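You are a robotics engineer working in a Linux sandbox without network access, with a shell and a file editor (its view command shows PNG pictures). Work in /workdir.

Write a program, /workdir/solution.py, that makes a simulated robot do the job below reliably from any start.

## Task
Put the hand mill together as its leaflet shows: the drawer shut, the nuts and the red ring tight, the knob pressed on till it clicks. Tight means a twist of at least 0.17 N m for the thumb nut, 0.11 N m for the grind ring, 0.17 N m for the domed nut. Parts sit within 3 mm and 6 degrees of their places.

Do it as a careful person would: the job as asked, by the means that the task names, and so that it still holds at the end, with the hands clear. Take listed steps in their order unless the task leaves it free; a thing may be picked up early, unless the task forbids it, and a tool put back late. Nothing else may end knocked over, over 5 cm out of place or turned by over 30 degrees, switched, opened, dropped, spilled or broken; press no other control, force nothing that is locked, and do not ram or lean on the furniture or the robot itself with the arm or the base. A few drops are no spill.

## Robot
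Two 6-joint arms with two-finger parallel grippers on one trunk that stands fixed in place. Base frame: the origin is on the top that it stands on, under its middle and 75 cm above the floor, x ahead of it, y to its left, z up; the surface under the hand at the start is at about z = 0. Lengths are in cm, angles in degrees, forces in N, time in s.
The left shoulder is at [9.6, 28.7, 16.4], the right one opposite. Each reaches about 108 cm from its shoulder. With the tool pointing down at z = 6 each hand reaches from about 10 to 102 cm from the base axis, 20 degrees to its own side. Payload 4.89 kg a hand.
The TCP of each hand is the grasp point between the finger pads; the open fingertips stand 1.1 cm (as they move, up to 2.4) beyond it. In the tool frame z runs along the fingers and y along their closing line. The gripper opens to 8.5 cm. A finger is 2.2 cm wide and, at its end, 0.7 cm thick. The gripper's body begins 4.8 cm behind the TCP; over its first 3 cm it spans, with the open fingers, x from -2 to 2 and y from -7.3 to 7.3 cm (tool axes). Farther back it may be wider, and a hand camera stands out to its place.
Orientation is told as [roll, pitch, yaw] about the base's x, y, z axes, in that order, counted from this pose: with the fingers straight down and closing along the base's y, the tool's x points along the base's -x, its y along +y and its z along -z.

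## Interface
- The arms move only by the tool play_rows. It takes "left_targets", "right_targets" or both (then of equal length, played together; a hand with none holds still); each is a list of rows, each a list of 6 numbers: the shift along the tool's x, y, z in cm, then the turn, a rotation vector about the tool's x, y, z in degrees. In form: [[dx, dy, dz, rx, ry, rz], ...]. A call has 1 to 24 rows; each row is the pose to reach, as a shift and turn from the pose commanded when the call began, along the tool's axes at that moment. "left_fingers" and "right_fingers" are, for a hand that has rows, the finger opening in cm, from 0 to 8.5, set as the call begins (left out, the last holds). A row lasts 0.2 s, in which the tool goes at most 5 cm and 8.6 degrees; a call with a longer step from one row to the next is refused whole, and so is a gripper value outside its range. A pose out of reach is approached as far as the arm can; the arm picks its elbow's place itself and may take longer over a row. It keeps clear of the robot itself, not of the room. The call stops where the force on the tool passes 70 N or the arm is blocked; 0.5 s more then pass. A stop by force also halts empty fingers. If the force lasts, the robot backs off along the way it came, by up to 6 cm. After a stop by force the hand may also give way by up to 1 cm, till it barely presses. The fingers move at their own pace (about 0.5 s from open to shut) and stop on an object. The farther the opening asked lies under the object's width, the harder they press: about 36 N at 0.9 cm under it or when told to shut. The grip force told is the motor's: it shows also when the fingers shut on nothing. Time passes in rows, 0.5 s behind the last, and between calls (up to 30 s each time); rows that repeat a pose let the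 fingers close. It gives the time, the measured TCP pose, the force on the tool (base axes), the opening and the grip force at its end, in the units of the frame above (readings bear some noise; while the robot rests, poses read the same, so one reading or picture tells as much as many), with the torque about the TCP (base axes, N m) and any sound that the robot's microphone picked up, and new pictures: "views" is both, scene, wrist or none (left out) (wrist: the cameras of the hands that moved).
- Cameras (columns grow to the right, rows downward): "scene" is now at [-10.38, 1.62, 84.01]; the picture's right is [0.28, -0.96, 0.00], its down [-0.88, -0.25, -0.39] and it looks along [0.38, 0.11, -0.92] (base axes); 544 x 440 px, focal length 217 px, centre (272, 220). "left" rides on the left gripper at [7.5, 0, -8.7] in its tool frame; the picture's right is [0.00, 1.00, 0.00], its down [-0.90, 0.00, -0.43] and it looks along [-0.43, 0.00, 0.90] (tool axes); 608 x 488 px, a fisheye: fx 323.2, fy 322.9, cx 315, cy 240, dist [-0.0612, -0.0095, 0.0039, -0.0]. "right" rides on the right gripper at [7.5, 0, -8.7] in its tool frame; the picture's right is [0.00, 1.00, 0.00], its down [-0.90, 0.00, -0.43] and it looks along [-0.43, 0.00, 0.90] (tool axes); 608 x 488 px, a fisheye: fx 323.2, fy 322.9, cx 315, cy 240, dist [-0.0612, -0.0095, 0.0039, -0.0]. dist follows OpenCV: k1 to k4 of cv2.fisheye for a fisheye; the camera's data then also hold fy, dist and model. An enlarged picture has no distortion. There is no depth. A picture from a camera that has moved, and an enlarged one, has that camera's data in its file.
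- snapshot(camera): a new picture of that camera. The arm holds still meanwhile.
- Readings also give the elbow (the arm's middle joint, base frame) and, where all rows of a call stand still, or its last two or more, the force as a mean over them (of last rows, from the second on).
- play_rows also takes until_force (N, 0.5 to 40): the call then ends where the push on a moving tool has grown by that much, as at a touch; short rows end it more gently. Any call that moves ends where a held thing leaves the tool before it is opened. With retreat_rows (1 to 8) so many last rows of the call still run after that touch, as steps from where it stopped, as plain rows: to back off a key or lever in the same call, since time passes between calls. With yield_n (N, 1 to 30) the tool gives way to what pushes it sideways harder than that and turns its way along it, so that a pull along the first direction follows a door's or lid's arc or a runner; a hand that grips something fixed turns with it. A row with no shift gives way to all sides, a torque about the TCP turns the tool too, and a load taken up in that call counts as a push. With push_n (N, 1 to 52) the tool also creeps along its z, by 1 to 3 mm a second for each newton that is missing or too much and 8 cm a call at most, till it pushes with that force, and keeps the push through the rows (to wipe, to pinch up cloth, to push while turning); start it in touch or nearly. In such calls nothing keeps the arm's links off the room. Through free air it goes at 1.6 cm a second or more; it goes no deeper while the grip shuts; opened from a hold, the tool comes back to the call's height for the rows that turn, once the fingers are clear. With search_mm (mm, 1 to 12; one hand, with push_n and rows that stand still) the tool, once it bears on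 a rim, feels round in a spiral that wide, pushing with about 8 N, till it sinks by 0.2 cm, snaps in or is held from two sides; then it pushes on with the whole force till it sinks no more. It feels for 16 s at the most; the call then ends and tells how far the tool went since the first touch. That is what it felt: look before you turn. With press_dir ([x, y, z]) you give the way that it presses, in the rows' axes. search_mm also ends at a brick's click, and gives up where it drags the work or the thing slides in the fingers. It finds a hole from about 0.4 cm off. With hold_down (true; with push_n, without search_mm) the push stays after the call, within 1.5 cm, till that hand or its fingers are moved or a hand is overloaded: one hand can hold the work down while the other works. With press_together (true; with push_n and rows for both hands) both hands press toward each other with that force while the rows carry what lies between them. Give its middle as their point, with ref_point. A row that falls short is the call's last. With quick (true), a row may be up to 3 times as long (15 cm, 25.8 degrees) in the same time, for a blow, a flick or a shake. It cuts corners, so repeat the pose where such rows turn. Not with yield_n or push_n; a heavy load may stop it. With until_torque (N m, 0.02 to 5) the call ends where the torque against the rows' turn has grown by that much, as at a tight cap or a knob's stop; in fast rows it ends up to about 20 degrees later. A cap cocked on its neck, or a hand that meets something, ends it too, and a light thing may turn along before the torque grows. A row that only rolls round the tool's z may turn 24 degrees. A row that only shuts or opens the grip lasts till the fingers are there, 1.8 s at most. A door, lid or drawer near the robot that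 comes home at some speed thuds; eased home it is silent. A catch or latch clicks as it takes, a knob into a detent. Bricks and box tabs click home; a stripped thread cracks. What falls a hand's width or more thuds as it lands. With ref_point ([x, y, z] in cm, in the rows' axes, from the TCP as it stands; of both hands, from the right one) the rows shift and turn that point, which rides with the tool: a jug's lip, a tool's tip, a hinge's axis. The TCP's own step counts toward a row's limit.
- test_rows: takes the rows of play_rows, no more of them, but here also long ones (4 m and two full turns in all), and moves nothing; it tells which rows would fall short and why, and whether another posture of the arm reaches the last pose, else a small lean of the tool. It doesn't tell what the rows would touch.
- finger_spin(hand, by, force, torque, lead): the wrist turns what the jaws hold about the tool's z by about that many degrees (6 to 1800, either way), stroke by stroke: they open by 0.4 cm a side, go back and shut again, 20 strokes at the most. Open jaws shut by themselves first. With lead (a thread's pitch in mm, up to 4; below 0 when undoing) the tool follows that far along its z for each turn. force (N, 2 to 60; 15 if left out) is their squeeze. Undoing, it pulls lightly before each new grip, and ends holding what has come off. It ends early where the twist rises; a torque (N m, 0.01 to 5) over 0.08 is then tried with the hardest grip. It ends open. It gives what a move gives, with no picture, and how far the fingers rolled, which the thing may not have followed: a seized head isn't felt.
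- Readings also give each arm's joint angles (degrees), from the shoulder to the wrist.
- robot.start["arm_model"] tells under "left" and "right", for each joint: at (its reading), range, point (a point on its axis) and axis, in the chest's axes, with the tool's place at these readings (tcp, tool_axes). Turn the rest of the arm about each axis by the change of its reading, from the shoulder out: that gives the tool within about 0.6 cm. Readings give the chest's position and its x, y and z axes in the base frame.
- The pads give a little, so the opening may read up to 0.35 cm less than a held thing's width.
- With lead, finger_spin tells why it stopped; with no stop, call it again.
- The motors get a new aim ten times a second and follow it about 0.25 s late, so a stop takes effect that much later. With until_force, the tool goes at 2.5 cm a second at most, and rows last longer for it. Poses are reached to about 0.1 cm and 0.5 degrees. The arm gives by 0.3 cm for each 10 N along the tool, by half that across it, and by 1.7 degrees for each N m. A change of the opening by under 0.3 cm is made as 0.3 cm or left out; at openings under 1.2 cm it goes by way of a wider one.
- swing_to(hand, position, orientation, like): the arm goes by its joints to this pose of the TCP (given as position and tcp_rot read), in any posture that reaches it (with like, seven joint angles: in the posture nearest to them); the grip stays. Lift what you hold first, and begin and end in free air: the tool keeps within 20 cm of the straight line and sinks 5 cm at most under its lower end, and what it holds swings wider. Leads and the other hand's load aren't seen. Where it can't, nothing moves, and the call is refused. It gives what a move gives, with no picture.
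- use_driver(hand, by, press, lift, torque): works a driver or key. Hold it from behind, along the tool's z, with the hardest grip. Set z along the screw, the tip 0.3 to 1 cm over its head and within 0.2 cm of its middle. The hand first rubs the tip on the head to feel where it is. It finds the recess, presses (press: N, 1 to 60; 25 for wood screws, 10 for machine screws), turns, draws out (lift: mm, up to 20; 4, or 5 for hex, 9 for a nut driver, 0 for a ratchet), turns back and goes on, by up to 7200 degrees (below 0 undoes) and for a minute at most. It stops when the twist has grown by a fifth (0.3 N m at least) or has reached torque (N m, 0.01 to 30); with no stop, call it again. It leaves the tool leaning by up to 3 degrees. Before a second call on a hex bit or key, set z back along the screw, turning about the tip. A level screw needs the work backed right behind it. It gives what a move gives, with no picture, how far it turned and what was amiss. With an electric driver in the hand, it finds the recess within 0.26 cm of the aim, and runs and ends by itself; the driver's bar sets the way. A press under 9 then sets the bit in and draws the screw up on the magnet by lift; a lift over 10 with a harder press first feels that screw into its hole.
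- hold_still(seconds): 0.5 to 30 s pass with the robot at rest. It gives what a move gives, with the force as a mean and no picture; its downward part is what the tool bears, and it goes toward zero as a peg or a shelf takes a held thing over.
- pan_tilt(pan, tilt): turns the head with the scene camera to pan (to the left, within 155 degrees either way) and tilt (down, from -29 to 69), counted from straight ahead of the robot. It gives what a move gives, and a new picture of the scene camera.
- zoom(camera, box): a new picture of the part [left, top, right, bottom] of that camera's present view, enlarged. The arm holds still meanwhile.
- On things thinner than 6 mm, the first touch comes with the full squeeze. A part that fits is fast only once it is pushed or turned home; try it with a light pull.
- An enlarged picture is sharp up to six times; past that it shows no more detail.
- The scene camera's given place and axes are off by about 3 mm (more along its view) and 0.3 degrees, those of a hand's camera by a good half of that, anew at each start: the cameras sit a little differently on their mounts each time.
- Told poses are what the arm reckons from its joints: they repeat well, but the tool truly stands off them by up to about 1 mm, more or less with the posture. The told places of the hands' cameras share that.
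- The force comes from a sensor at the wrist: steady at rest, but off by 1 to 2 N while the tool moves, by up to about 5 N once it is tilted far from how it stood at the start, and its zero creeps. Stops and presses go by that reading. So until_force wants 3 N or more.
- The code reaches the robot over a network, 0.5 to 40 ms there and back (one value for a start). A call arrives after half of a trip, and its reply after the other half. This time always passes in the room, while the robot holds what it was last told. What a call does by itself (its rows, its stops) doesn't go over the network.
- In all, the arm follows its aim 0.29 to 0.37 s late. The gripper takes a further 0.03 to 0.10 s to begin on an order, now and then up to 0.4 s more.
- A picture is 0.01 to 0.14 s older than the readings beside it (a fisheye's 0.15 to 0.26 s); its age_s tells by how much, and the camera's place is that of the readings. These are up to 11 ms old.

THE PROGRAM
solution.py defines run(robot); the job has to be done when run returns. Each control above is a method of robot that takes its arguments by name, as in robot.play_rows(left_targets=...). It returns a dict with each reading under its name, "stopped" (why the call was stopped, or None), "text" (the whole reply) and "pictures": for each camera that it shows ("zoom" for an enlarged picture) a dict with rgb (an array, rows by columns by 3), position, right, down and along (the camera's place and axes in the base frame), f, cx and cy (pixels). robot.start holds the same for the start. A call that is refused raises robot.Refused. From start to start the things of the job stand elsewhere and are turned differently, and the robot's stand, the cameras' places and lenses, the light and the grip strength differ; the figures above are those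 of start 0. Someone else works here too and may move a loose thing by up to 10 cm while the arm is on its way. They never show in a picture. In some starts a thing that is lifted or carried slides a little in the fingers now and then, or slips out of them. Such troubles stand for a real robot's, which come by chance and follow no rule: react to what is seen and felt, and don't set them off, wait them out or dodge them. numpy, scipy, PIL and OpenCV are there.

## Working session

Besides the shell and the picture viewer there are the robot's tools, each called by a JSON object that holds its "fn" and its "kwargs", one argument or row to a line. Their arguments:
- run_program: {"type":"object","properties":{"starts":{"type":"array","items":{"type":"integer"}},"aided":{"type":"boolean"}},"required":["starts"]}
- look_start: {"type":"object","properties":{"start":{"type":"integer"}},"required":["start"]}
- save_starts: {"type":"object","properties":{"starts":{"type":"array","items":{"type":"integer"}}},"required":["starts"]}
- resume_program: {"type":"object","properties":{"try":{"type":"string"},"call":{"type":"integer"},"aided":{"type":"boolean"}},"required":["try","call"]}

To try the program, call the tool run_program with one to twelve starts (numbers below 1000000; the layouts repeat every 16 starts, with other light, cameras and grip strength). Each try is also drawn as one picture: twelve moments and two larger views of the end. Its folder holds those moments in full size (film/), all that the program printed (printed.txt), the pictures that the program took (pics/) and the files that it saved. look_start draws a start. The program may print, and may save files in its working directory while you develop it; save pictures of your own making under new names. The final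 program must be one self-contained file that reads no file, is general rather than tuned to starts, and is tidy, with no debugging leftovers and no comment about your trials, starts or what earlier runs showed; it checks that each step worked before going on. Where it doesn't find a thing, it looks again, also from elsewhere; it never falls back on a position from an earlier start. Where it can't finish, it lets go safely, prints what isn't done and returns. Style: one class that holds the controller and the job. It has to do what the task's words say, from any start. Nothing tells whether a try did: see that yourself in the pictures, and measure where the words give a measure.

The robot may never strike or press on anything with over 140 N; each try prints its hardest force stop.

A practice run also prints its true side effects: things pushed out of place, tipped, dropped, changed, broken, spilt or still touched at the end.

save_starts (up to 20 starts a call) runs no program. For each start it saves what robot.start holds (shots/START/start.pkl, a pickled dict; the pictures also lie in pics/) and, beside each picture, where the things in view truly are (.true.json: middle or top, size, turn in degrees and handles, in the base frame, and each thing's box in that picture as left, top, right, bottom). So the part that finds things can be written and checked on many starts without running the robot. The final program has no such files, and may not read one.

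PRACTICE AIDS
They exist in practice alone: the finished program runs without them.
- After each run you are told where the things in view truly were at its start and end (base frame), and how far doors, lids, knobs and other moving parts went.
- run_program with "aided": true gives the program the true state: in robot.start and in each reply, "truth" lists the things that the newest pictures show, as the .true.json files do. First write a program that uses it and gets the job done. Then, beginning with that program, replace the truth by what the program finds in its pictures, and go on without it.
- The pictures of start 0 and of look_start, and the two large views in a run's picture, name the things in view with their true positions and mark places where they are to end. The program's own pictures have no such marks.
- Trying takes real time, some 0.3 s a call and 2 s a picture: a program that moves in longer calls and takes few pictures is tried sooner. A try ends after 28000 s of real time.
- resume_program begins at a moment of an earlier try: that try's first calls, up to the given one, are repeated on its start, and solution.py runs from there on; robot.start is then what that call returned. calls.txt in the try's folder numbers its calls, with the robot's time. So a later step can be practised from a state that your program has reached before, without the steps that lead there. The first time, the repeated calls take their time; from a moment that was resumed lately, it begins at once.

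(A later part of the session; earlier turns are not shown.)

{"fn": "run_program", "kwargs": {
  "starts": [6017,6021,7007,7008,7009,7010,7011,7012,7013,7014,7015,7016]
}}

```text
start 6017: the program ran to its end; ended at 1617 s after 701 calls; force stops 0; side effects: none; picture: runs/080_start6017/film.png
truly, at the start (base frame, cm): mill case middle [32.4, 13.8, 6.9], turned -85.0 degrees; grounds drawer middle [21.6, 30.5, 1.9], turned 150.0 degrees; mill spindle middle [38.4, -15.1, 6.8], turned -89.0 degrees; cone burr middle [51.1, 17.5, 0.9], turned -118.0 degrees; ring burr middle [43.6, 27.3, 0.9], turned -126.0 degrees; bean hopper middle [27.8, 48.3, 2.1], turned 74.0 degrees; bearing bridge middle [50.7, 47.8, 0.9], turned 161.0 degrees; mill spring middle [32.8, -26.7, 0.6], turned -32.0 degrees; spring collar middle [37.1, -28.7, 0.4], turned -89.0 degrees; mill crank middle [48.9, -18.7, 1.1], turned -111.0 degrees; thumb nut middle [40.9, -1.6, 2.1], turned -121.0 degrees; thumb nut middle [27.7, -7.8, 2.1], turned 16.0 degrees; grind ring middle [22.1, -12.6, 0.7], turned -175.0 degrees; domed nut middle [49.6, 6.5, 0.9], turned 43.0 degrees; crank knob middle [41.9, -24.1, 1.5], turned -176.0 degrees; hand mill leaflet middle [64.2, 18.0, 13.3], turned -90.0 degrees
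truly, at the end (base frame, cm): mill case middle [38.5, 14.3, 6.9], turned -89.0 degrees; grounds drawer middle [37.3, 14.3, 2.9], turned -89.0 degrees; mill spindle middle [38.5, 14.2, 11.8], turned -88.0 degrees; cone burr middle [38.6, 14.2, 7.5], turned -62.0 degrees; ring burr middle [38.6, 14.2, 7.5], turned -128.0 degrees; bean hopper middle [38.6, 14.2, 9.7], turned 17.0 degrees; bearing bridge middle [38.5, 14.3, 12.7], turned 91.0 degrees; mill spring middle [38.6, 14.2, 14.7], turned -29.0 degrees; spring collar middle [38.6, 14.2, 15.7], turned -157.0 degrees; mill crank middle [38.6, 10.5, 17.2], turned -88.0 degrees; thumb nut middle [38.6, 9.0, 13.3], turned -126.0 degrees; thumb nut middle [38.4, 19.6, 13.3], turned -10.0 degrees; grind ring middle [38.5, 14.3, 13.4], turned 129.0 degrees; domed nut middle [38.5, 14.2, 17.9], turned 21.0 degrees; crank knob middle [38.7, 6.6, 18.3], turned 176.0 degrees; dispenser tap leaflet middle [64.2, -45.0, 13.3], turned -90.0 degrees
truly, parts that move: pizza box lid flap turns from 90 (shut) to 0 (open) degrees: 0 at the start, 0 to 0 on the way, 0 at the end
trying again: the drawer did not come up
trying again: the cone has slipped
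trying again: the spring was missed
The hand mill is put together.

start 6021: the program ran to its end; ended at 1483 s after 584 calls; force stops 0; side effects: none; picture: runs/080_start6021/film.png
truly, at the start (base frame, cm): mill case middle [35.2, 12.7, 6.9], turned 23.0 degrees; grounds drawer middle [6.9, 21.2, 1.9], turned -166.0 degrees; mill spindle middle [40.3, -19.5, 6.8], turned -90.0 degrees; cone burr middle [32.1, 28.5, 0.9], turned -162.0 degrees; ring burr middle [48.8, 17.1, 0.9], turned 29.0 degrees; bean hopper middle [42.6, 43.1, 2.1], turned 85.0 degrees; bearing bridge middle [41.7, 32.0, 0.9], turned 162.0 degrees; mill spring middle [14.6, 6.5, 0.6], turned -156.0 degrees; spring collar middle [46.7, -2.8, 0.4], turned -52.0 degrees; mill crank middle [36.5, -29.3, 1.1], turned 175.0 degrees; thumb nut middle [21.3, 11.4, 0.7], turned 6.0 degrees; thumb nut middle [37.3, -9.1, 2.1], turned -175.0 degrees; grind ring middle [48.5, 2.5, 0.7], turned 177.0 degrees; domed nut middle [33.4, -24.6, 0.9], turned -23.0 degrees; crank knob middle [47.9, -10.3, 1.5], turned 123.0 degrees; hand mill leaflet middle [64.2, 13.0, 13.3], turned -90.0 degrees
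truly, at the end (base frame, cm): mill case middle [30.2, 12.8, 6.9], turned -147.0 degrees; grounds drawer middle [28.3, 15.6, 2.9], turned -146.0 degrees; mill spindle middle [30.2, 12.8, 11.8], turned 123.0 degrees; cone burr middle [30.2, 12.8, 7.5], turned -55.0 degrees; ring burr middle [30.2, 12.8, 7.5], turned -169.0 degrees; bean hopper middle [30.2, 12.9, 9.7], turned -148.0 degrees; bearing bridge middle [30.2, 12.8, 12.7], turned 32.0 degrees; mill spring middle [14.6, 6.5, 0.6], turned -156.0 degrees; spring collar middle [46.7, -2.8, 0.4], turned -52.0 degrees; mill crank middle [36.5, -29.3, 1.1], turned 175.0 degrees; thumb nut middle [25.7, 9.9, 13.3], turned 148.0 degrees; thumb nut middle [34.7, 15.6, 13.9], turned -40.0 degrees; grind ring middle [48.5, 2.5, 0.7], turned 177.0 degrees; domed nut middle [33.4, -24.6, 0.9], turned -23.0 degrees; crank knob middle [47.9, -10.3, 1.5], turned 123.0 degrees
truly, parts that move: pizza box lid flap turns from 90 (shut) to 0 (open) degrees: 0 at the start, 0 to 0 on the way, 0 at the end
trying again: the drawer is not where it was
trying again: the left hand did not arrive: stopped in row 5 (left hand): the held thing left the tool; the commanded pose is now the measured one
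trying again: the right hand did not arrive: stopped in row 13 (right hand): the held thing left the tool; the commanded pose is now the measured one
trying again: the left hand did not arrive: None
trying again: the left hand did not arrive: None
trying again: the left hand did not arrive: None
trying again: the left hand did not arrive: None
trying again: the left hand did not arrive: None
trying again: the left hand did not arrive: None
Stopped because the left hand did not arrive: None. Not done: screw the second nut tight; screw the ring tight; put the spring on; put the collar on; put the crank on; screw the domed nut tight; press the knob on; set the crank along the bridge; see that the drawer is shut.

start 7007: the program ran to its end; ended at 1556 s after 679 calls; force stops 0; side effects: none; picture: runs/080_start7007/film.png
truly, at the start (base frame, cm): mill case middle [36.8, 10.1, 6.9], turned 138.0 degrees; grounds drawer middle [23.2, 32.2, 1.9], turned 26.0 degrees; mill spindle middle [38.7, -21.1, 6.8], turned -90.0 degrees; cone burr middle [50.2, -7.1, 0.9], turned -29.0 degrees; ring burr middle [22.1, 44.6, 0.9], turned -66.0 degrees; bean hopper middle [21.0, 5.1, 2.1], turned -63.0 degrees; bearing bridge middle [57.7, 38.5, 0.9], turned -178.0 degrees; mill spring middle [26.3, -22.9, 2.0], turned -135.0 degrees; spring collar middle [51.2, -18.9, 0.4], turned 88.0 degrees; mill crank middle [21.2, -14.0, 1.1], turned -55.0 degrees; thumb nut middle [46.0, -1.9, 0.7], turned -15.0 degrees; thumb nut middle [49.1, 12.4, 0.7], turned -109.0 degrees; grind ring middle [22.6, -5.4, 0.7], turned 31.0 degrees; domed nut middle [37.1, -15.0, 2.3], turned 127.0 degrees; crank knob middle [32.8, -23.2, 2.9], turned 70.0 degrees;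 hand mill leaflet middle [64.2, 13.0, 13.3], turned -90.0 degrees
truly, at the end (base frame, cm): mill case middle [36.6, 10.0, 6.9], turned 134.0 degrees; grounds drawer middle [37.5, 10.8, 2.9], turned 134.0 degrees; mill spindle middle [36.6, 10.0, 11.8], turned -135.0 degrees; cone burr middle [36.6, 10.0, 7.5], turned -19.0 degrees; ring burr middle [36.6, 10.1, 7.5], turned -21.0 degrees; bean hopper middle [36.7, 10.1, 9.7], turned -61.0 degrees; bearing bridge middle [36.6, 10.0, 12.7], turned 134.0 degrees; mill spring middle [36.6, 10.0, 14.7], turned -75.0 degrees; spring collar middle [36.6, 10.0, 15.7], turned 120.0 degrees; mill crank middle [34.0, 12.7, 17.2], turned 135.0 degrees; thumb nut middle [40.3, 6.2, 13.3], turned -19.0 degrees; thumb nut middle [32.9, 13.8, 13.3], turned -110.0 degrees; grind ring middle [36.6, 10.0, 13.4], turned 15.0 degrees; domed nut middle [36.6, 10.0, 17.9], turned 16.0 degrees; crank knob middle [31.3, 15.4, 18.3], turned 51.0 degrees; hand mill leaflet middle [64.2, 13.0, 13.3], turned -90.0 degrees
truly, parts that move: pizza box lid flap turns from 90 (shut) to 0 (open) degrees: 0 at the start, 0 to 0 on the way, 0 at the end
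trying again: the drawer was missed
The hand mill is put together.

start 7008: the program ran to its end; ended at 1555 s after 686 calls; force stops 0; side effects: none; picture: runs/080_start7008/film.png
truly, at the start (base frame, cm): mill case middle [32.0, 9.6, 6.9], turned -90.0 degrees; grounds drawer middle [14.9, 19.7, 1.9], turned 104.0 degrees; mill spindle middle [40.3, -19.5, 6.8], turned -90.0 degrees; cone burr middle [47.2, 18.5, 0.9], turned -140.0 degrees; ring burr middle [37.9, 22.3, 0.9], turned 6.0 degrees; bean hopper middle [17.6, 33.6, 2.1], turned 178.0 degrees; bearing bridge middle [30.9, 36.1, 0.9], turned 14.0 degrees; mill spring middle [33.9, -5.8, 2.0], turned 103.0 degrees; mill crank middle [46.4, -14.7, 1.1], turned 82.0 degrees; thumb nut middle [43.5, 3.4, 0.7], turned 156.0 degrees; grind ring middle [21.1, -12.1, 0.7], turned -67.0 degrees; domed nut middle [51.6, -1.8, 0.9], turned 15.0 degrees; crank knob middle [28.8, -26.1, 1.5], turned 108.0 degrees; dispenser tap leaflet middle [64.2, -50.0, 13.3], turned -90.0 degrees; hand mill leaflet middle [64.2, 13.0, 13.3], turned -90.0 degrees; pizza box lid flap middle [38.5, 58.5, 0.2], turned to 0.0 degrees (shut 90.0, open 0.0)
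truly, at the end (base frame, cm): mill case middle [32.3, 9.6, 6.9], turned -90.0 degrees; grounds drawer middle [31.1, 9.7, 2.9], turned -90.0 degrees; mill spindle middle [32.3, 9.6, 11.8], turned -90.0 degrees; cone burr middle [32.3, 9.6, 7.5], turned -151.0 degrees; ring burr middle [32.3, 9.6, 7.5], turned -2.0 degrees; bean hopper middle [32.3, 9.5, 9.7], turned 160.0 degrees; bearing bridge middle [32.3, 9.7, 12.7], turned 90.0 degrees; mill spring middle [32.3, 9.7, 14.7], turned 109.0 degrees; spring collar middle [32.3, 9.6, 15.7], turned -127.0 degrees; mill crank middle [32.3, 5.9, 17.2], turned -90.0 degrees; thumb nut middle [32.3, 14.9, 13.3], turned 167.0 degrees; thumb nut middle [32.3, 4.3, 13.3], turned -18.0 degrees; grind ring middle [32.3, 9.7, 13.4], turned -27.0 degrees; domed nut middle [32.3, 9.6, 17.9], turned -25.0 degrees; crank knob middle [32.2, 2.1, 18.3], turned 89.0 degrees
truly, parts that move: pizza box lid flap turns from 90 (shut) to 0 (open) degrees: 0 at the start, 0 to 0 on the way, 0 at the end
trying again: the drawer was met too early
trying again: the cone did not come up
The hand mill is put together.

start 7009: the program ran to its end; ended at 2197 s after 925 calls; force stops 0; side effects: none; picture: runs/080_start7009/film.png
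truly, at the start (base frame, cm): mill case middle [32.4, 13.8, 6.9], turned -85.0 degrees; grounds drawer middle [21.6, 30.5, 1.9], turned 150.0 degrees; mill spindle middle [38.4, -15.1, 6.8], turned -89.0 degrees; cone burr middle [51.1, 17.5, 0.9], turned -118.0 degrees; ring burr middle [43.6, 27.3, 0.9], turned -126.0 degrees; bean hopper middle [27.8, 48.3, 2.1], turned 74.0 degrees; bearing bridge middle [50.7, 47.8, 0.9], turned 161.0 degrees; mill spring middle [32.8, -26.7, 0.6], turned -32.0 degrees; spring collar middle [37.1, -28.7, 0.4], turned -89.0 degrees; mill crank middle [48.9, -18.7, 1.1], turned -111.0 degrees; thumb nut middle [40.9, -1.6, 2.1], turned -121.0 degrees; thumb nut middle [27.7, -7.8, 2.1], turned 16.0 degrees; grind ring middle [22.1, -12.6, 0.7], turned -175.0 degrees; domed nut middle [49.6, 6.5, 0.9], turned 43.0 degrees; crank knob middle [41.9, -24.1, 1.5], turned -176.0 degrees; hand mill leaflet middle [64.2, 18.0, 13.3], turned -90.0 degrees
truly, at the end (base frame, cm): mill case middle [32.5, 13.8, 6.9], turned -87.0 degrees; grounds drawer middle [31.2, 13.8, 2.9], turned -87.0 degrees; mill spindle middle [32.5, 13.7, 11.8], turned -87.0 degrees; cone burr middle [32.5, 13.8, 7.5], turned -44.0 degrees; ring burr middle [32.5, 13.7, 7.5], turned -108.0 degrees; bean hopper middle [32.5, 13.7, 9.7], turned 26.0 degrees; bearing bridge middle [32.5, 13.8, 12.7], turned 94.0 degrees; mill spring middle [32.5, 13.8, 14.7], turned -6.0 degrees; spring collar middle [32.5, 13.7, 15.7], turned -136.0 degrees; mill crank middle [32.7, 10.0, 17.2], turned -87.0 degrees; thumb nut middle [32.8, 8.5, 13.3], turned -121.0 degrees; thumb nut middle [32.2, 19.1, 13.3], turned 3.0 degrees; grind ring middle [32.5, 13.8, 13.4],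 turned 115.0 degrees; domed nut middle [32.5, 13.7, 17.9], turned -9.0 degrees; crank knob middle [32.8, 6.1, 18.3], turned 138.0 degrees; hand mill leaflet middle [64.2, 18.0, 13.3], turned -90.0 degrees
truly, parts that move: pizza box lid flap turns from 90 (shut) to 0 (open) degrees: 0 at the start, 0 to 0 on the way, 0 at the end
trying again: the right hand did not arrive: None
trying again: the right hand did not arrive: None
trying again: the right hand did not arrive: None
trying again: the right hand did not arrive: None
trying again: the left hand did not arrive: stopped in row 4 (left hand): the held thing left the tool; the commanded pose is now the measured one
trying again: the right hand did not arrive: stopped in row 11 (right hand): the held thing left the tool; the commanded pose is now the measured one
The hand mill is put together.

start 7010: the program ran to its end; ended at 1460 s after 643 calls; force stops 0; side effects: none; picture: runs/080_start7010/film.png
truly, at the start (base frame, cm): mill case middle [26.7, 14.5, 6.9], turned 97.0 degrees; grounds drawer middle [42.7, 14.1, 1.9], turned 103.0 degrees; mill spindle middle [42.8, -14.8, 6.8], turned -93.0 degrees; cone burr middle [40.3, 31.6, 0.9], turned 156.0 degrees; ring burr middle [39.5, 42.2, 0.9], turned -154.0 degrees; bean hopper middle [22.4, 48.8, 2.1], turned 51.0 degrees; bearing bridge middle [32.0, 33.2, 0.9], turned -89.0 degrees; mill spring middle [21.6, -2.0, 0.6], turned 30.0 degrees; spring collar middle [23.9, -23.0, 0.4], turned -23.0 degrees; mill crank middle [38.1, -24.8, 1.1], turned 45.0 degrees; thumb nut middle [50.9, -3.1, 0.7], turned -159.0 degrees; thumb nut middle [45.4, -21.0, 0.7], turned 7.0 degrees; grind ring middle [21.1, 26.7, 0.7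], turned -76.0 degrees; domed nut middle [19.1, 2.4, 0.9], turned 80.0 degrees; crank knob middle [36.8, -3.2, 2.9], turned 59.0 degrees; pizza box lid flap middle [38.5, 63.5, 0.2], turned to 0.0 degrees (shut 90.0, open 0.0)
truly, at the end (base frame, cm): mill case middle [26.9, 14.4, 6.9], turned 94.0 degrees; grounds drawer middle [28.2, 14.5, 2.9], turned 95.0 degrees; mill spindle middle [26.9, 14.4, 11.8], turned 3.0 degrees; cone burr middle [26.9, 14.5, 7.5], turned -100.0 degrees; ring burr middle [26.9, 14.5, 7.5], turned -143.0 degrees; bean hopper middle [27.0, 14.5, 9.7], turned 3.0 degrees; bearing bridge middle [26.9, 14.4, 12.7], turned -87.0 degrees; mill spring middle [26.9, 14.4, 14.7], turned 42.0 degrees; spring collar middle [26.9, 14.4, 15.7], turned 12.0 degrees; mill crank middle [26.6, 18.1, 17.2], turned 93.0 degrees; thumb nut middle [26.5, 19.7, 13.3], turned -153.0 degrees; thumb nut middle [27.2, 9.2, 13.3], turned 30.0 degrees; grind ring middle [26.9, 14.4, 13.4], turned -115.0 degrees; domed nut middle [26.8, 14.5, 17.9], turned 131.0 degrees; crank knob middle [26.4, 22.0, 18.3], turned 136.0 degrees; dispenser tap leaflet middle [64.2, -45.0, 13.3], turned -90.0 degrees
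truly, parts that move: pizza box lid flap turns from 90 (shut) to 0 (open) degrees: 0 at the start, 0 to 0 on the way, 0 at the end
The hand mill is put together.

start 7011: the program ran to its end; ended at 1516 s after 669 calls; force stops 0; side effects: none; picture: runs/080_start7011/film.png
truly, at the start (base frame, cm): mill case middle [39.4, 17.4, 6.9], turned 149.0 degrees; grounds drawer middle [18.6, 25.0, 1.9], turned 123.0 degrees; mill spindle middle [37.3, -23.8, 6.8], turned -92.0 degrees; cone burr middle [20.7, 7.8, 0.9], turned 108.0 degrees; ring burr middle [36.9, 42.8, 0.9], turned -115.0 degrees; bean hopper middle [27.6, 43.2, 2.1], turned -159.0 degrees; bearing bridge middle [49.2, 40.4, 0.9], turned 93.0 degrees; mill spring middle [21.5, 15.3, 0.6], turned 159.0 degrees; spring collar middle [21.4, -11.4, 0.4], turned 167.0 degrees; mill crank middle [48.8, -4.8, 1.1], turned 48.0 degrees; thumb nut middle [25.8, -27.6, 0.7], turned -168.0 degrees; thumb nut middle [22.8, -0.9, 0.7], turned 7.0 degrees; grind ring middle [32.2, -10.4, 2.1], turned -176.0 degrees; domed nut middle [39.8, -18.6, 2.3], turned -167.0 degrees; crank knob middle [30.1, 4.6, 1.5], turned -160.0 degrees; hand mill leaflet middle [64.1, 19.9, 13.3], turned -89.0 degrees
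truly, at the end (base frame, cm): mill case middle [39.3, 17.2, 6.9], turned 147.0 degrees; grounds drawer middle [40.0, 18.2, 2.9], turned 147.0 degrees; mill spindle middle [39.3, 17.2, 11.8], turned -122.0 degrees; cone burr middle [39.3, 17.2, 7.5], turned -177.0 degrees; ring burr middle [39.2, 17.2, 7.5], turned -43.0 degrees; bean hopper middle [39.2, 17.3, 9.7], turned -150.0 degrees; bearing bridge middle [39.3, 17.2, 12.7], turned 147.0 degrees; mill spring middle [39.3, 17.2, 14.7], turned 132.0 degrees; spring collar middle [39.3, 17.2, 15.7], turned 140.0 degrees; mill crank middle [36.1, 19.2, 17.2], turned 148.0 degrees; thumb nut middle [34.8, 20.1, 13.3], turned -118.0 degrees; thumb nut middle [43.7, 14.4, 13.3], turned -24.0 degrees; grind ring middle [39.3, 17.2, 13.4], turned 155.0 degrees; domed nut middle [39.3, 17.2, 17.9], turned -175.0 degrees; crank knob middle [32.9, 21.3, 18.3], turned 172.0 degrees; hand mill leaflet middle [64.1, 19.9, 13.3], turned -89.0 degrees
truly, parts that move: pizza box lid flap turns from 90 (shut) to 0 (open) degrees: 0 at the start, 0 to 0 on the way, 0 at the end
The hand mill is put together.

start 7012: the program ran to its end; ended at 1570 s after 716 calls; force stops 0; side effects: none; picture: runs/080_start7012/film.png
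truly, at the start (base frame, cm): mill case middle [44.3, 16.2, 6.9], turned -72.0 degrees; grounds drawer middle [23.8, 20.6, 1.9], turned 132.0 degrees; mill spindle middle [40.3, -14.5, 6.8], turned -90.0 degrees; cone burr middle [31.4, 5.8, 0.9], turned 167.0 degrees; ring burr middle [41.1, 29.0, 0.9], turned 159.0 degrees; bean hopper middle [30.5, 34.8, 2.1], turned 6.0 degrees; bearing bridge middle [41.2, 48.6, 0.9], turned -99.0 degrees; mill spring middle [50.1, 3.3, 0.6], turned -138.0 degrees; spring collar middle [22.2, -12.5, 0.4], turned 97.0 degrees; mill crank middle [45.9, -21.8, 1.1], turned -145.0 degrees; thumb nut middle [23.8, 5.0, 0.7], turned 103.0 degrees; thumb nut middle [46.3, -9.9, 0.7], turned 38.0 degrees; grind ring middle [19.6, -1.5, 0.7], turned -110.0 degrees; domed nut middle [38.5, 0.6, 2.3], turned -47.0 degrees; crank knob middle [23.2, -0.8, 1.3], turned 160.0 degrees; mill parts board middle [34.8, -6.5, 1.1], turned -90.0 degrees
truly, at the end (base frame, cm): mill case middle [43.8, 16.6, 6.9], turned -74.0 degrees; grounds drawer middle [42.7, 16.2, 2.9], turned -74.0 degrees; mill spindle middle [43.9, 16.6, 11.8], turned 15.0 degrees; cone burr middle [43.8, 16.6, 7.5], turned 178.0 degrees; ring burr middle [43.8, 16.6, 7.5], turned 139.0 degrees; bean hopper middle [43.9, 16.6, 9.7], turned -26.0 degrees; bearing bridge middle [43.8, 16.6, 12.7], turned 106.0 degrees; mill spring middle [43.8, 16.6, 14.7], turned -151.0 degrees; spring collar middle [43.9, 16.6, 15.7], turned 117.0 degrees; mill crank middle [44.9, 13.0, 17.2], turned -74.0 degrees; thumb nut middle [45.3, 11.5, 13.3], turned 111.0 degrees; thumb nut middle [42.4, 21.7, 13.3], turned 27.0 degrees; grind ring middle [43.8, 16.6, 13.4], turned -91.0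 degrees; domed nut middle [43.9, 16.6, 17.9], turned 25.0 degrees; crank knob middle [45.9, 9.3, 18.3], turned -102.0 degrees; dispenser tap leaflet middle [64.2, -45.0, 13.3], turned -90.0 degrees
truly, parts that move: pizza box lid flap turns from 90 (shut) to 0 (open) degrees: 0 at the start, 0 to 0 on the way, 0 at the end
trying again: the left hand did not arrive: stopped in row 8 (left hand): the held thing left the tool; the commanded pose is now the measured one
The hand mill is put together.

start 7013: the program ran to its end; ended at 1631 s after 722 calls; force stops 0; side effects: none; picture: runs/080_start7013/film.png
truly, at the start (base frame, cm): mill case middle [35.2, 12.7, 6.9], turned 23.0 degrees; grounds drawer middle [6.9, 21.2, 1.9], turned -166.0 degrees; mill spindle middle [40.3, -19.5, 6.8], turned -90.0 degrees; cone burr middle [32.1, 28.5, 0.9], turned -162.0 degrees; ring burr middle [48.8, 17.1, 0.9], turned 29.0 degrees; bean hopper middle [42.6, 43.1, 2.1], turned 85.0 degrees; bearing bridge middle [41.7, 32.0, 0.9], turned 162.0 degrees; mill spring middle [14.6, 6.5, 0.6], turned -156.0 degrees; spring collar middle [46.7, -2.8, 0.4], turned -52.0 degrees; mill crank middle [36.5, -29.3, 1.1], turned 175.0 degrees; thumb nut middle [21.3, 11.4, 0.7], turned 6.0 degrees; thumb nut middle [37.3, -9.1, 2.1], turned -175.0 degrees; grind ring middle [48.5, 2.5, 0.7], turned 177.0 degrees; domed nut middle [33.4, -24.6, 0.9], turned -23.0 degrees; crank knob middle [47.9, -10.3, 1.5], turned 123.0 degrees; hand mill leaflet middle [64.2, 13.0, 13.3], turned -90.0 degrees
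truly, at the end (base frame, cm): mill case middle [32.3, 16.7, 6.9], turned 51.0 degrees; grounds drawer middle [33.2, 16.0, 2.9], turned 51.0 degrees; mill spindle middle [32.3, 16.7, 11.8], turned 50.0 degrees; cone burr middle [32.3, 16.7, 7.5], turned -129.0 degrees; ring burr middle [32.3, 16.8, 7.5], turned 76.0 degrees; bean hopper middle [32.4, 16.8, 9.7], turned 26.0 degrees; bearing bridge middle [32.3, 16.7, 12.7], turned -128.0 degrees; mill spring middle [32.3, 16.7, 14.7], turned -163.0 degrees; spring collar middle [32.3, 16.7, 15.7], turned -19.0 degrees; mill crank middle [34.6, 19.6, 17.2], turned 51.0 degrees; thumb nut middle [35.6, 20.8, 13.3], turned -17.0 degrees; thumb nut middle [28.9, 12.6, 13.3], turned -137.0 degrees; grind ring middle [32.3, 16.7, 13.4], turned 144.0 degrees; domed nut middle [32.3, 16.8, 17.9], turned 4.0 degrees; crank knob middle [37.1, 22.7, 18.3], turned -160.0 degrees; hand mill leaflet middle [64.2, 13.0, 13.3], turned -90.0 degrees
truly, parts that move: pizza box lid flap turns from 90 (shut) to 0 (open) degrees: 0 at the start, 0 to 0 on the way, 0 at the end
The hand mill is put together.

start 7014: the program ran to its end; ended at 1596 s after 723 calls; force stops 0; side effects: none; picture: runs/080_start7014/film.png
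truly, at the start (base frame, cm): mill case middle [35.0, 10.2, 6.9], turned -78.0 degrees; grounds drawer middle [26.9, 25.4, 1.9], turned 101.0 degrees; mill spindle middle [41.7, -19.2, 6.8], turned -91.0 degrees; cone burr middle [18.9, -2.9, 0.9], turned 145.0 degrees; ring burr middle [38.9, 25.1, 0.9], turned 79.0 degrees; bean hopper middle [24.1, 40.3, 2.1], turned 92.0 degrees; bearing bridge middle [46.2, 39.7, 0.9], turned -178.0 degrees; mill spring middle [20.3, 14.7, 0.6], turned 95.0 degrees; spring collar middle [51.5, -25.7, 0.4], turned -162.0 degrees; mill crank middle [48.6, 4.0, 1.1], turned -100.0 degrees; thumb nut middle [28.4, -21.5, 2.1], turned 102.0 degrees; thumb nut middle [23.7, -4.2, 0.7], turned -27.0 degrees; grind ring middle [50.7, -6.6, 0.7], turned 57.0 degrees; domed nut middle [41.1, -11.5, 2.3], turned 58.0 degrees; crank knob middle [22.1, -12.2, 1.5], turned 101.0 degrees; hand mill leaflet middle [64.2, 13.0, 13.3], turned -90.0 degrees
truly, at the end (base frame, cm): mill case middle [35.1, 10.1, 6.9], turned -80.0 degrees; grounds drawer middle [33.9, 9.8, 2.9], turned -80.0 degrees; mill spindle middle [35.1, 10.1, 11.8], turned -80.0 degrees; cone burr middle [35.1, 10.1, 7.5], turned 77.0 degrees; ring burr middle [35.1, 10.0, 7.5], turned 105.0 degrees; bean hopper middle [35.1, 10.0, 9.7], turned 60.0 degrees; bearing bridge middle [35.1, 10.1, 12.7], turned 101.0 degrees; mill spring middle [35.2, 10.1, 14.7], turned 73.0 degrees; spring collar middle [35.1, 10.1, 15.7], turned -76.0 degrees; mill crank middle [35.8, 6.4, 17.2], turned -80.0 degrees; thumb nut middle [34.2, 15.3, 13.3], turned 111.0 degrees; thumb nut middle [36.0, 4.9, 13.3], turned -16.0 degrees; grind ring middle [35.1, 10.1, 13.4], turned 24.0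 degrees; domed nut middle [35.1, 10.0, 17.9], turned 59.0 degrees; crank knob middle [36.5, 2.6, 18.3], turned 98.0 degrees
truly, parts that move: pizza box lid flap turns from 90 (shut) to 0 (open) degrees: 0 at the start, 0 to 0 on the way, 0 at the end
trying again: the drawer was missed
trying again: the cone did not come up
trying again: the bridge has slipped
trying again: the bridge did not come up
The hand mill is put together.

start 7015: the program ran to its end; ended at 1998 s after 873 calls; force stops 0; side effects: none; picture: runs/080_start7015/film.png
truly, at the start (base frame, cm): mill case middle [26.9, 24.4, 6.9], turned 122.0 degrees; grounds drawer middle [44.4, 23.6, 1.9], turned -113.0 degrees; mill spindle middle [40.3, -19.5, 6.8], turned -90.0 degrees; cone burr middle [49.9, -15.4, 0.9], turned 40.0 degrees; ring burr middle [48.9, -1.5, 0.9], turned 115.0 degrees; bean hopper middle [33.7, 41.6, 2.1], turned 101.0 degrees; bearing bridge middle [49.3, 44.2, 0.9], turned 113.0 degrees; mill spring middle [12.7, -1.7, 0.6], turned 179.0 degrees; spring collar middle [48.6, -21.9, 0.4], turned -164.0 degrees; mill crank middle [20.0, -6.7, 1.1], turned -16.0 degrees; thumb nut middle [30.9, 0.4, 0.7], turned 103.0 degrees; thumb nut middle [42.9, 14.3, 0.7], turned 12.0 degrees; grind ring middle [33.5, 9.2, 0.7], turned 1.0 degrees; domed nut middle [20.1, 6.7, 0.9], turned -148.0 degrees; crank knob middle [29.4, -25.3, 1.5], turned 73.0 degrees; hand mill leaflet middle [64.2, 13.0, 13.3], turned -90.0 degrees
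truly, at the end (base frame, cm): mill case middle [26.0, 24.0, 6.9], turned 116.0 degrees; grounds drawer middle [27.0, 24.6, 2.9], turned 116.0 degrees; mill spindle middle [26.0, 24.0, 11.8], turned 115.0 degrees; cone burr middle [26.0, 24.0, 7.5], turned 137.0 degrees; ring burr middle [25.9, 24.0, 7.5], turned 112.0 degrees; bean hopper middle [26.0, 24.0, 9.7], turned 64.0 degrees; bearing bridge middle [26.0, 23.9, 12.7], turned -64.0 degrees; mill spring middle [26.0, 23.9, 14.7], turned -154.0 degrees; spring collar middle [26.0, 24.0, 15.7], turned -123.0 degrees; mill crank middle [24.3, 27.3, 17.2], turned 116.0 degrees; thumb nut middle [28.3, 19.2, 13.3], turned 114.0 degrees; thumb nut middle [23.6, 28.7, 13.3], turned 20.0 degrees; grind ring middle [26.0, 23.9, 13.4], turned -42.0 degrees; domed nut middle [25.9, 24.0, 17.9], turned 18.0 degrees; crank knob middle [22.6, 30.8, 18.3], turned -109.0 degrees
truly, parts that move: pizza box lid flap turns from 90 (shut) to 0 (open) degrees: 0 at the start, 0 to 0 on the way, 0 at the end; pizza box left lid wing turns from 90 (shut) to 0 (open) degrees: 0 at the start, 0 to 0 on the way, 0 at the end
trying again: the crank is not where it was
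The hand mill is put together.

start 7016: the program ran to its end; ended at 1821 s after 787 calls; force stops 0; side effects: none; picture: runs/080_start7016/film.png
truly, at the start (base frame, cm): mill case middle [35.4, 8.8, 6.9], turned 70.0 degrees; grounds drawer middle [19.3, 28.0, 1.9], turned 148.0 degrees; mill spindle middle [40.4, -22.7, 6.8], turned -94.0 degrees; cone burr middle [44.4, -25.8, 1.5], turned -144.0 degrees; ring burr middle [38.8, 29.1, 0.9], turned -43.0 degrees; bean hopper middle [32.3, 38.6, 2.1], turned 91.0 degrees; bearing bridge middle [33.9, 47.9, 0.9], turned 179.0 degrees; mill spring middle [17.6, -4.5, 0.6], turned -144.0 degrees; spring collar middle [47.8, -1.8, 0.4], turned 101.0 degrees; mill crank middle [19.5, 4.2, 1.1], turned 135.0 degrees; thumb nut middle [30.3, -28.6, 0.7], turned -158.0 degrees; thumb nut middle [47.8, 8.8, 0.7], turned 82.0 degrees; grind ring middle [45.6, 24.3, 0.7], turned -3.0 degrees; domed nut middle [30.4, -16.4, 2.3], turned 61.0 degrees; crank knob middle [25.4, -17.9, 1.5], turned 43.0 degrees; hand mill leaflet middle [64.3, 6.8, 13.3], turned -90.0 degrees
truly, at the end (base frame, cm): mill case middle [32.1, 12.6, 6.9], turned 92.0 degrees; grounds drawer middle [33.3, 12.6, 2.9], turned 92.0 degrees; mill spindle middle [32.1, 12.6, 11.8], turned 2.0 degrees; cone burr middle [32.0, 12.6, 7.5], turned -4.0 degrees; ring burr middle [32.1, 12.6, 7.5], turned -35.0 degrees; bean hopper middle [32.1, 12.6, 9.7], turned 45.0 degrees; bearing bridge middle [32.1, 12.6, 12.7], turned 92.0 degrees; mill spring middle [32.1, 12.5, 14.7], turned -117.0 degrees; spring collar middle [32.1, 12.6, 15.7], turned 122.0 degrees; mill crank middle [31.9, 16.3, 17.2], turned 92.0 degrees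; thumb nut middle [32.3, 7.3, 13.3], turned 178.0 degrees; thumb nut middle [31.9, 17.9, 13.3], turned 70.0 degrees; grind ring middle [32.1, 12.6, 13.4], turned -124.0 degrees; domed nut middle [32.0, 12.6, 17.9], turned 122.0 degrees; crank knob middle [31.8, 20.2, 18.3], turned 51.0 degrees
truly, parts that move: pizza box lid flap turns from 90 (shut) to 0 (open) degrees: 0 at the start, 0 to 0 on the way, 0 at the end
trying again: the drawer was missed
trying again: there is no room to push the drawer
trying again: the ring did not come up
The hand mill is put together.
```

```bash
cd /workdir; cmp solution.py /tmp/final_080.py && echo "solution.py is the file that ran"
tail -32 runs/080_start6021/calls.txt | tr '\n' ';'; echo; ls runs/080_start6021/film | tail -4; grep -l "did not arrive: None" runs/*/log.txt runs/*/printed.txt 2>/dev/null | head
```

```text
solution.py is the file that ran
553 1414.3 s play_rows;554 1419.9 s play_rows;555 1420.8 s play_rows;556 1420.8 s zoom;557 1424.4 s play_rows;558 1424.4 s zoom;559 1430.1 s play_rows;560 1433.9 s play_rows;561 1433.9 s zoom;562 1438.1 s play_rows;563 1439.4 s play_rows;564 1440.5 s play_rows;565 1442.7 s play_rows;566 1444.0 s play_rows;567 1445.2 s play_rows;568 1449.2 s play_rows;569 1449.2 s zoom;570 1455.0 s play_rows;571 1456.7 s play_rows;572 1456.8 s zoom;573 1462.6 s play_rows;574 1464.3 s play_rows;575 1464.3 s zoom;576 1467.6 s play_rows;577 1467.7 s zoom;578 1471.2 s play_rows;579 1472.5 s play_rows;580 1473.6 s play_rows;581 1476.4 s play_rows;582 1477.8 s play_rows;583 1478.9 s play_rows;584 1482.9 s play_rows;
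08_967s.png
09_1135s.png
10_1327s.png
11_1483s.png
runs/040_start69/log.txt
runs/052_start120/log.txt
runs/053_start131/log.txt
runs/066_start176/log.txt
runs/010_start0/printed.txt
runs/040_start69/printed.txt
runs/052_start120/printed.txt
runs/053_start131/printed.txt
runs/066_start176/printed.txt
runs/070_start3004/printed.txt
```

View /workdir/runs/080_start6021/film.png

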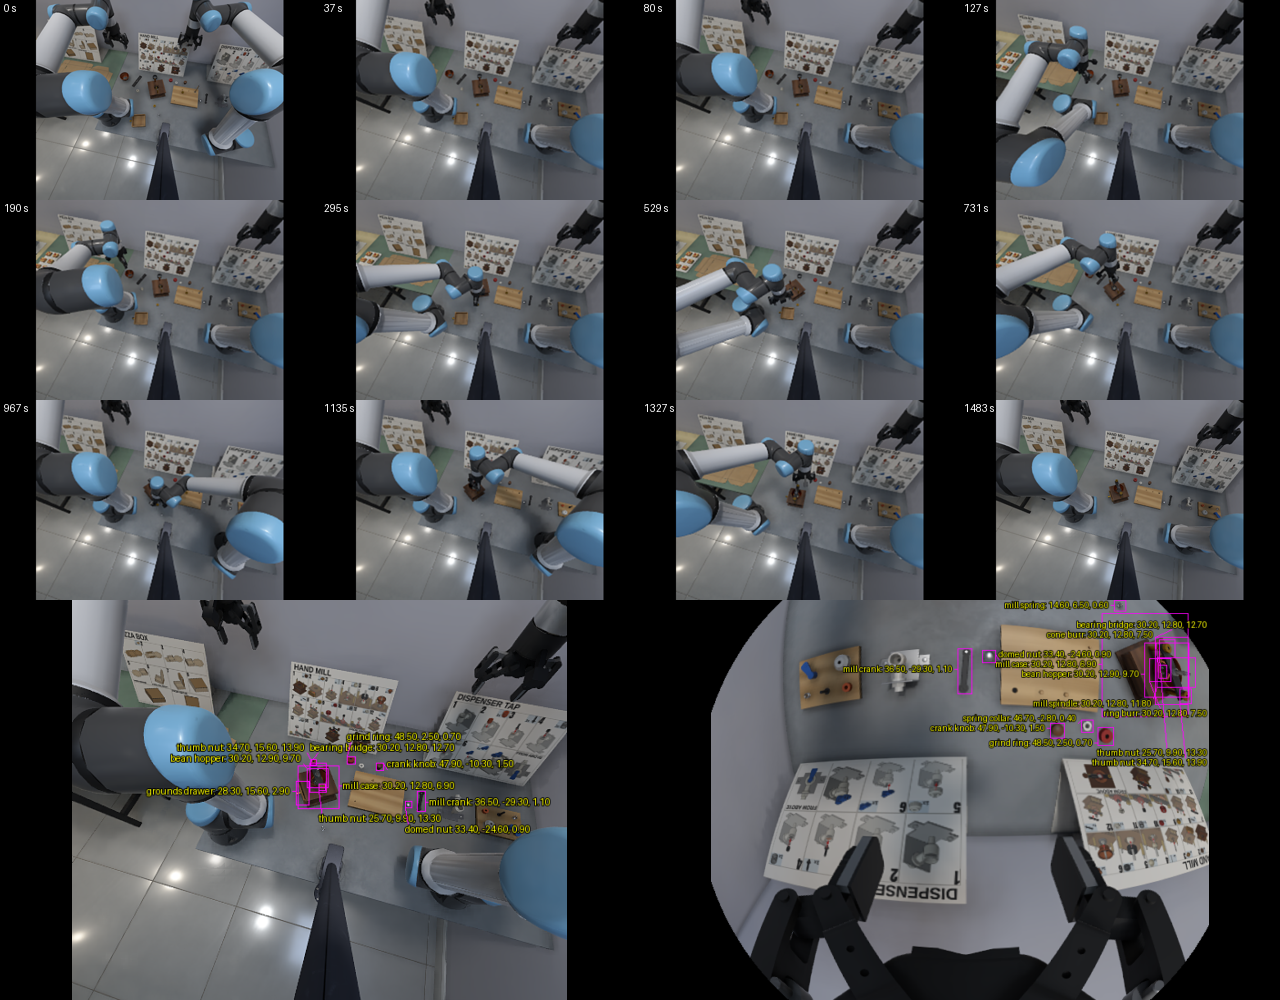

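View /workdir/runs/080_start7009/film.png

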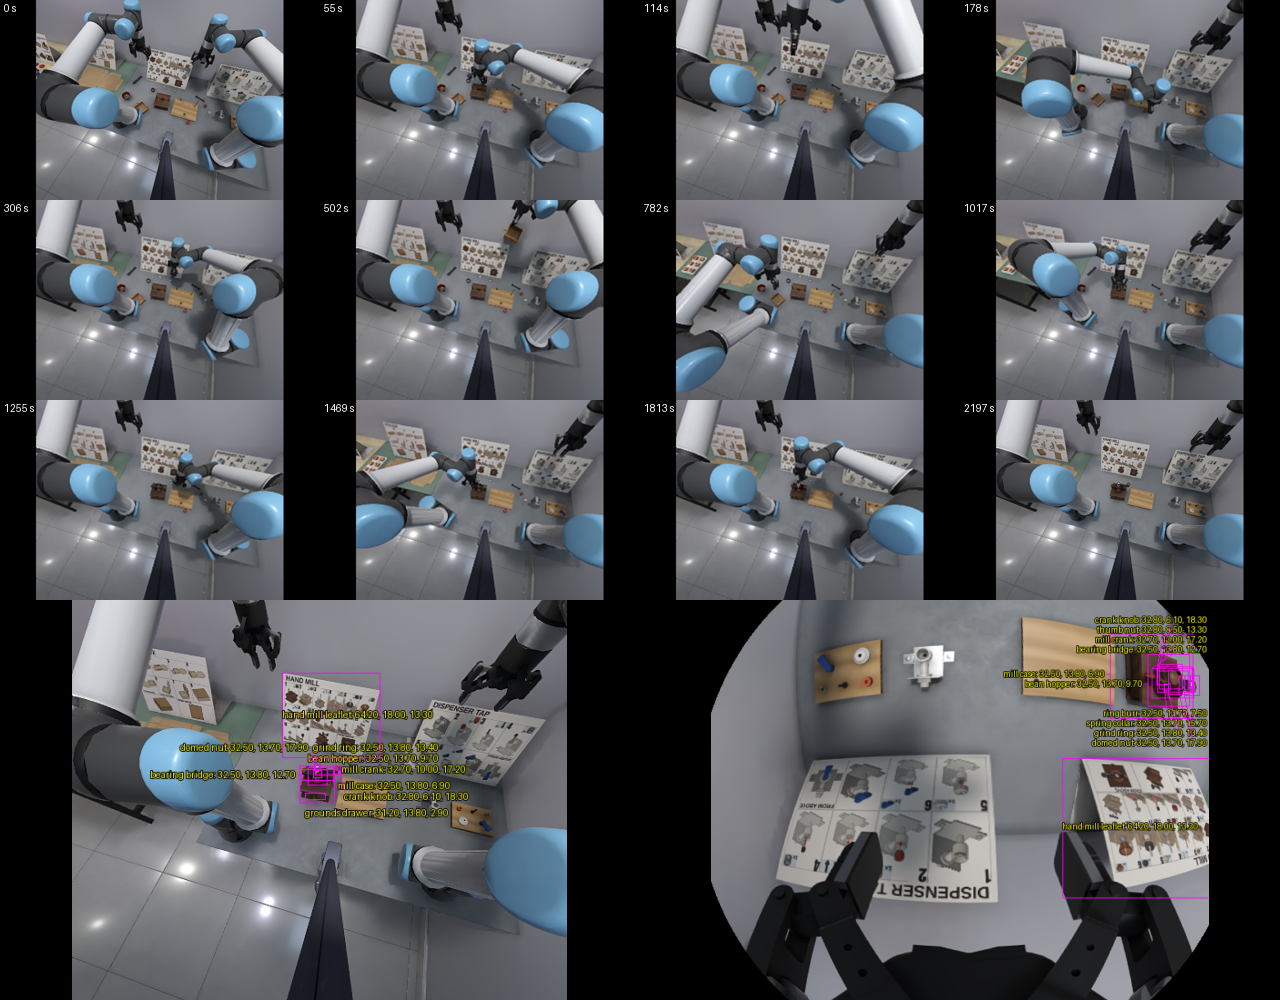

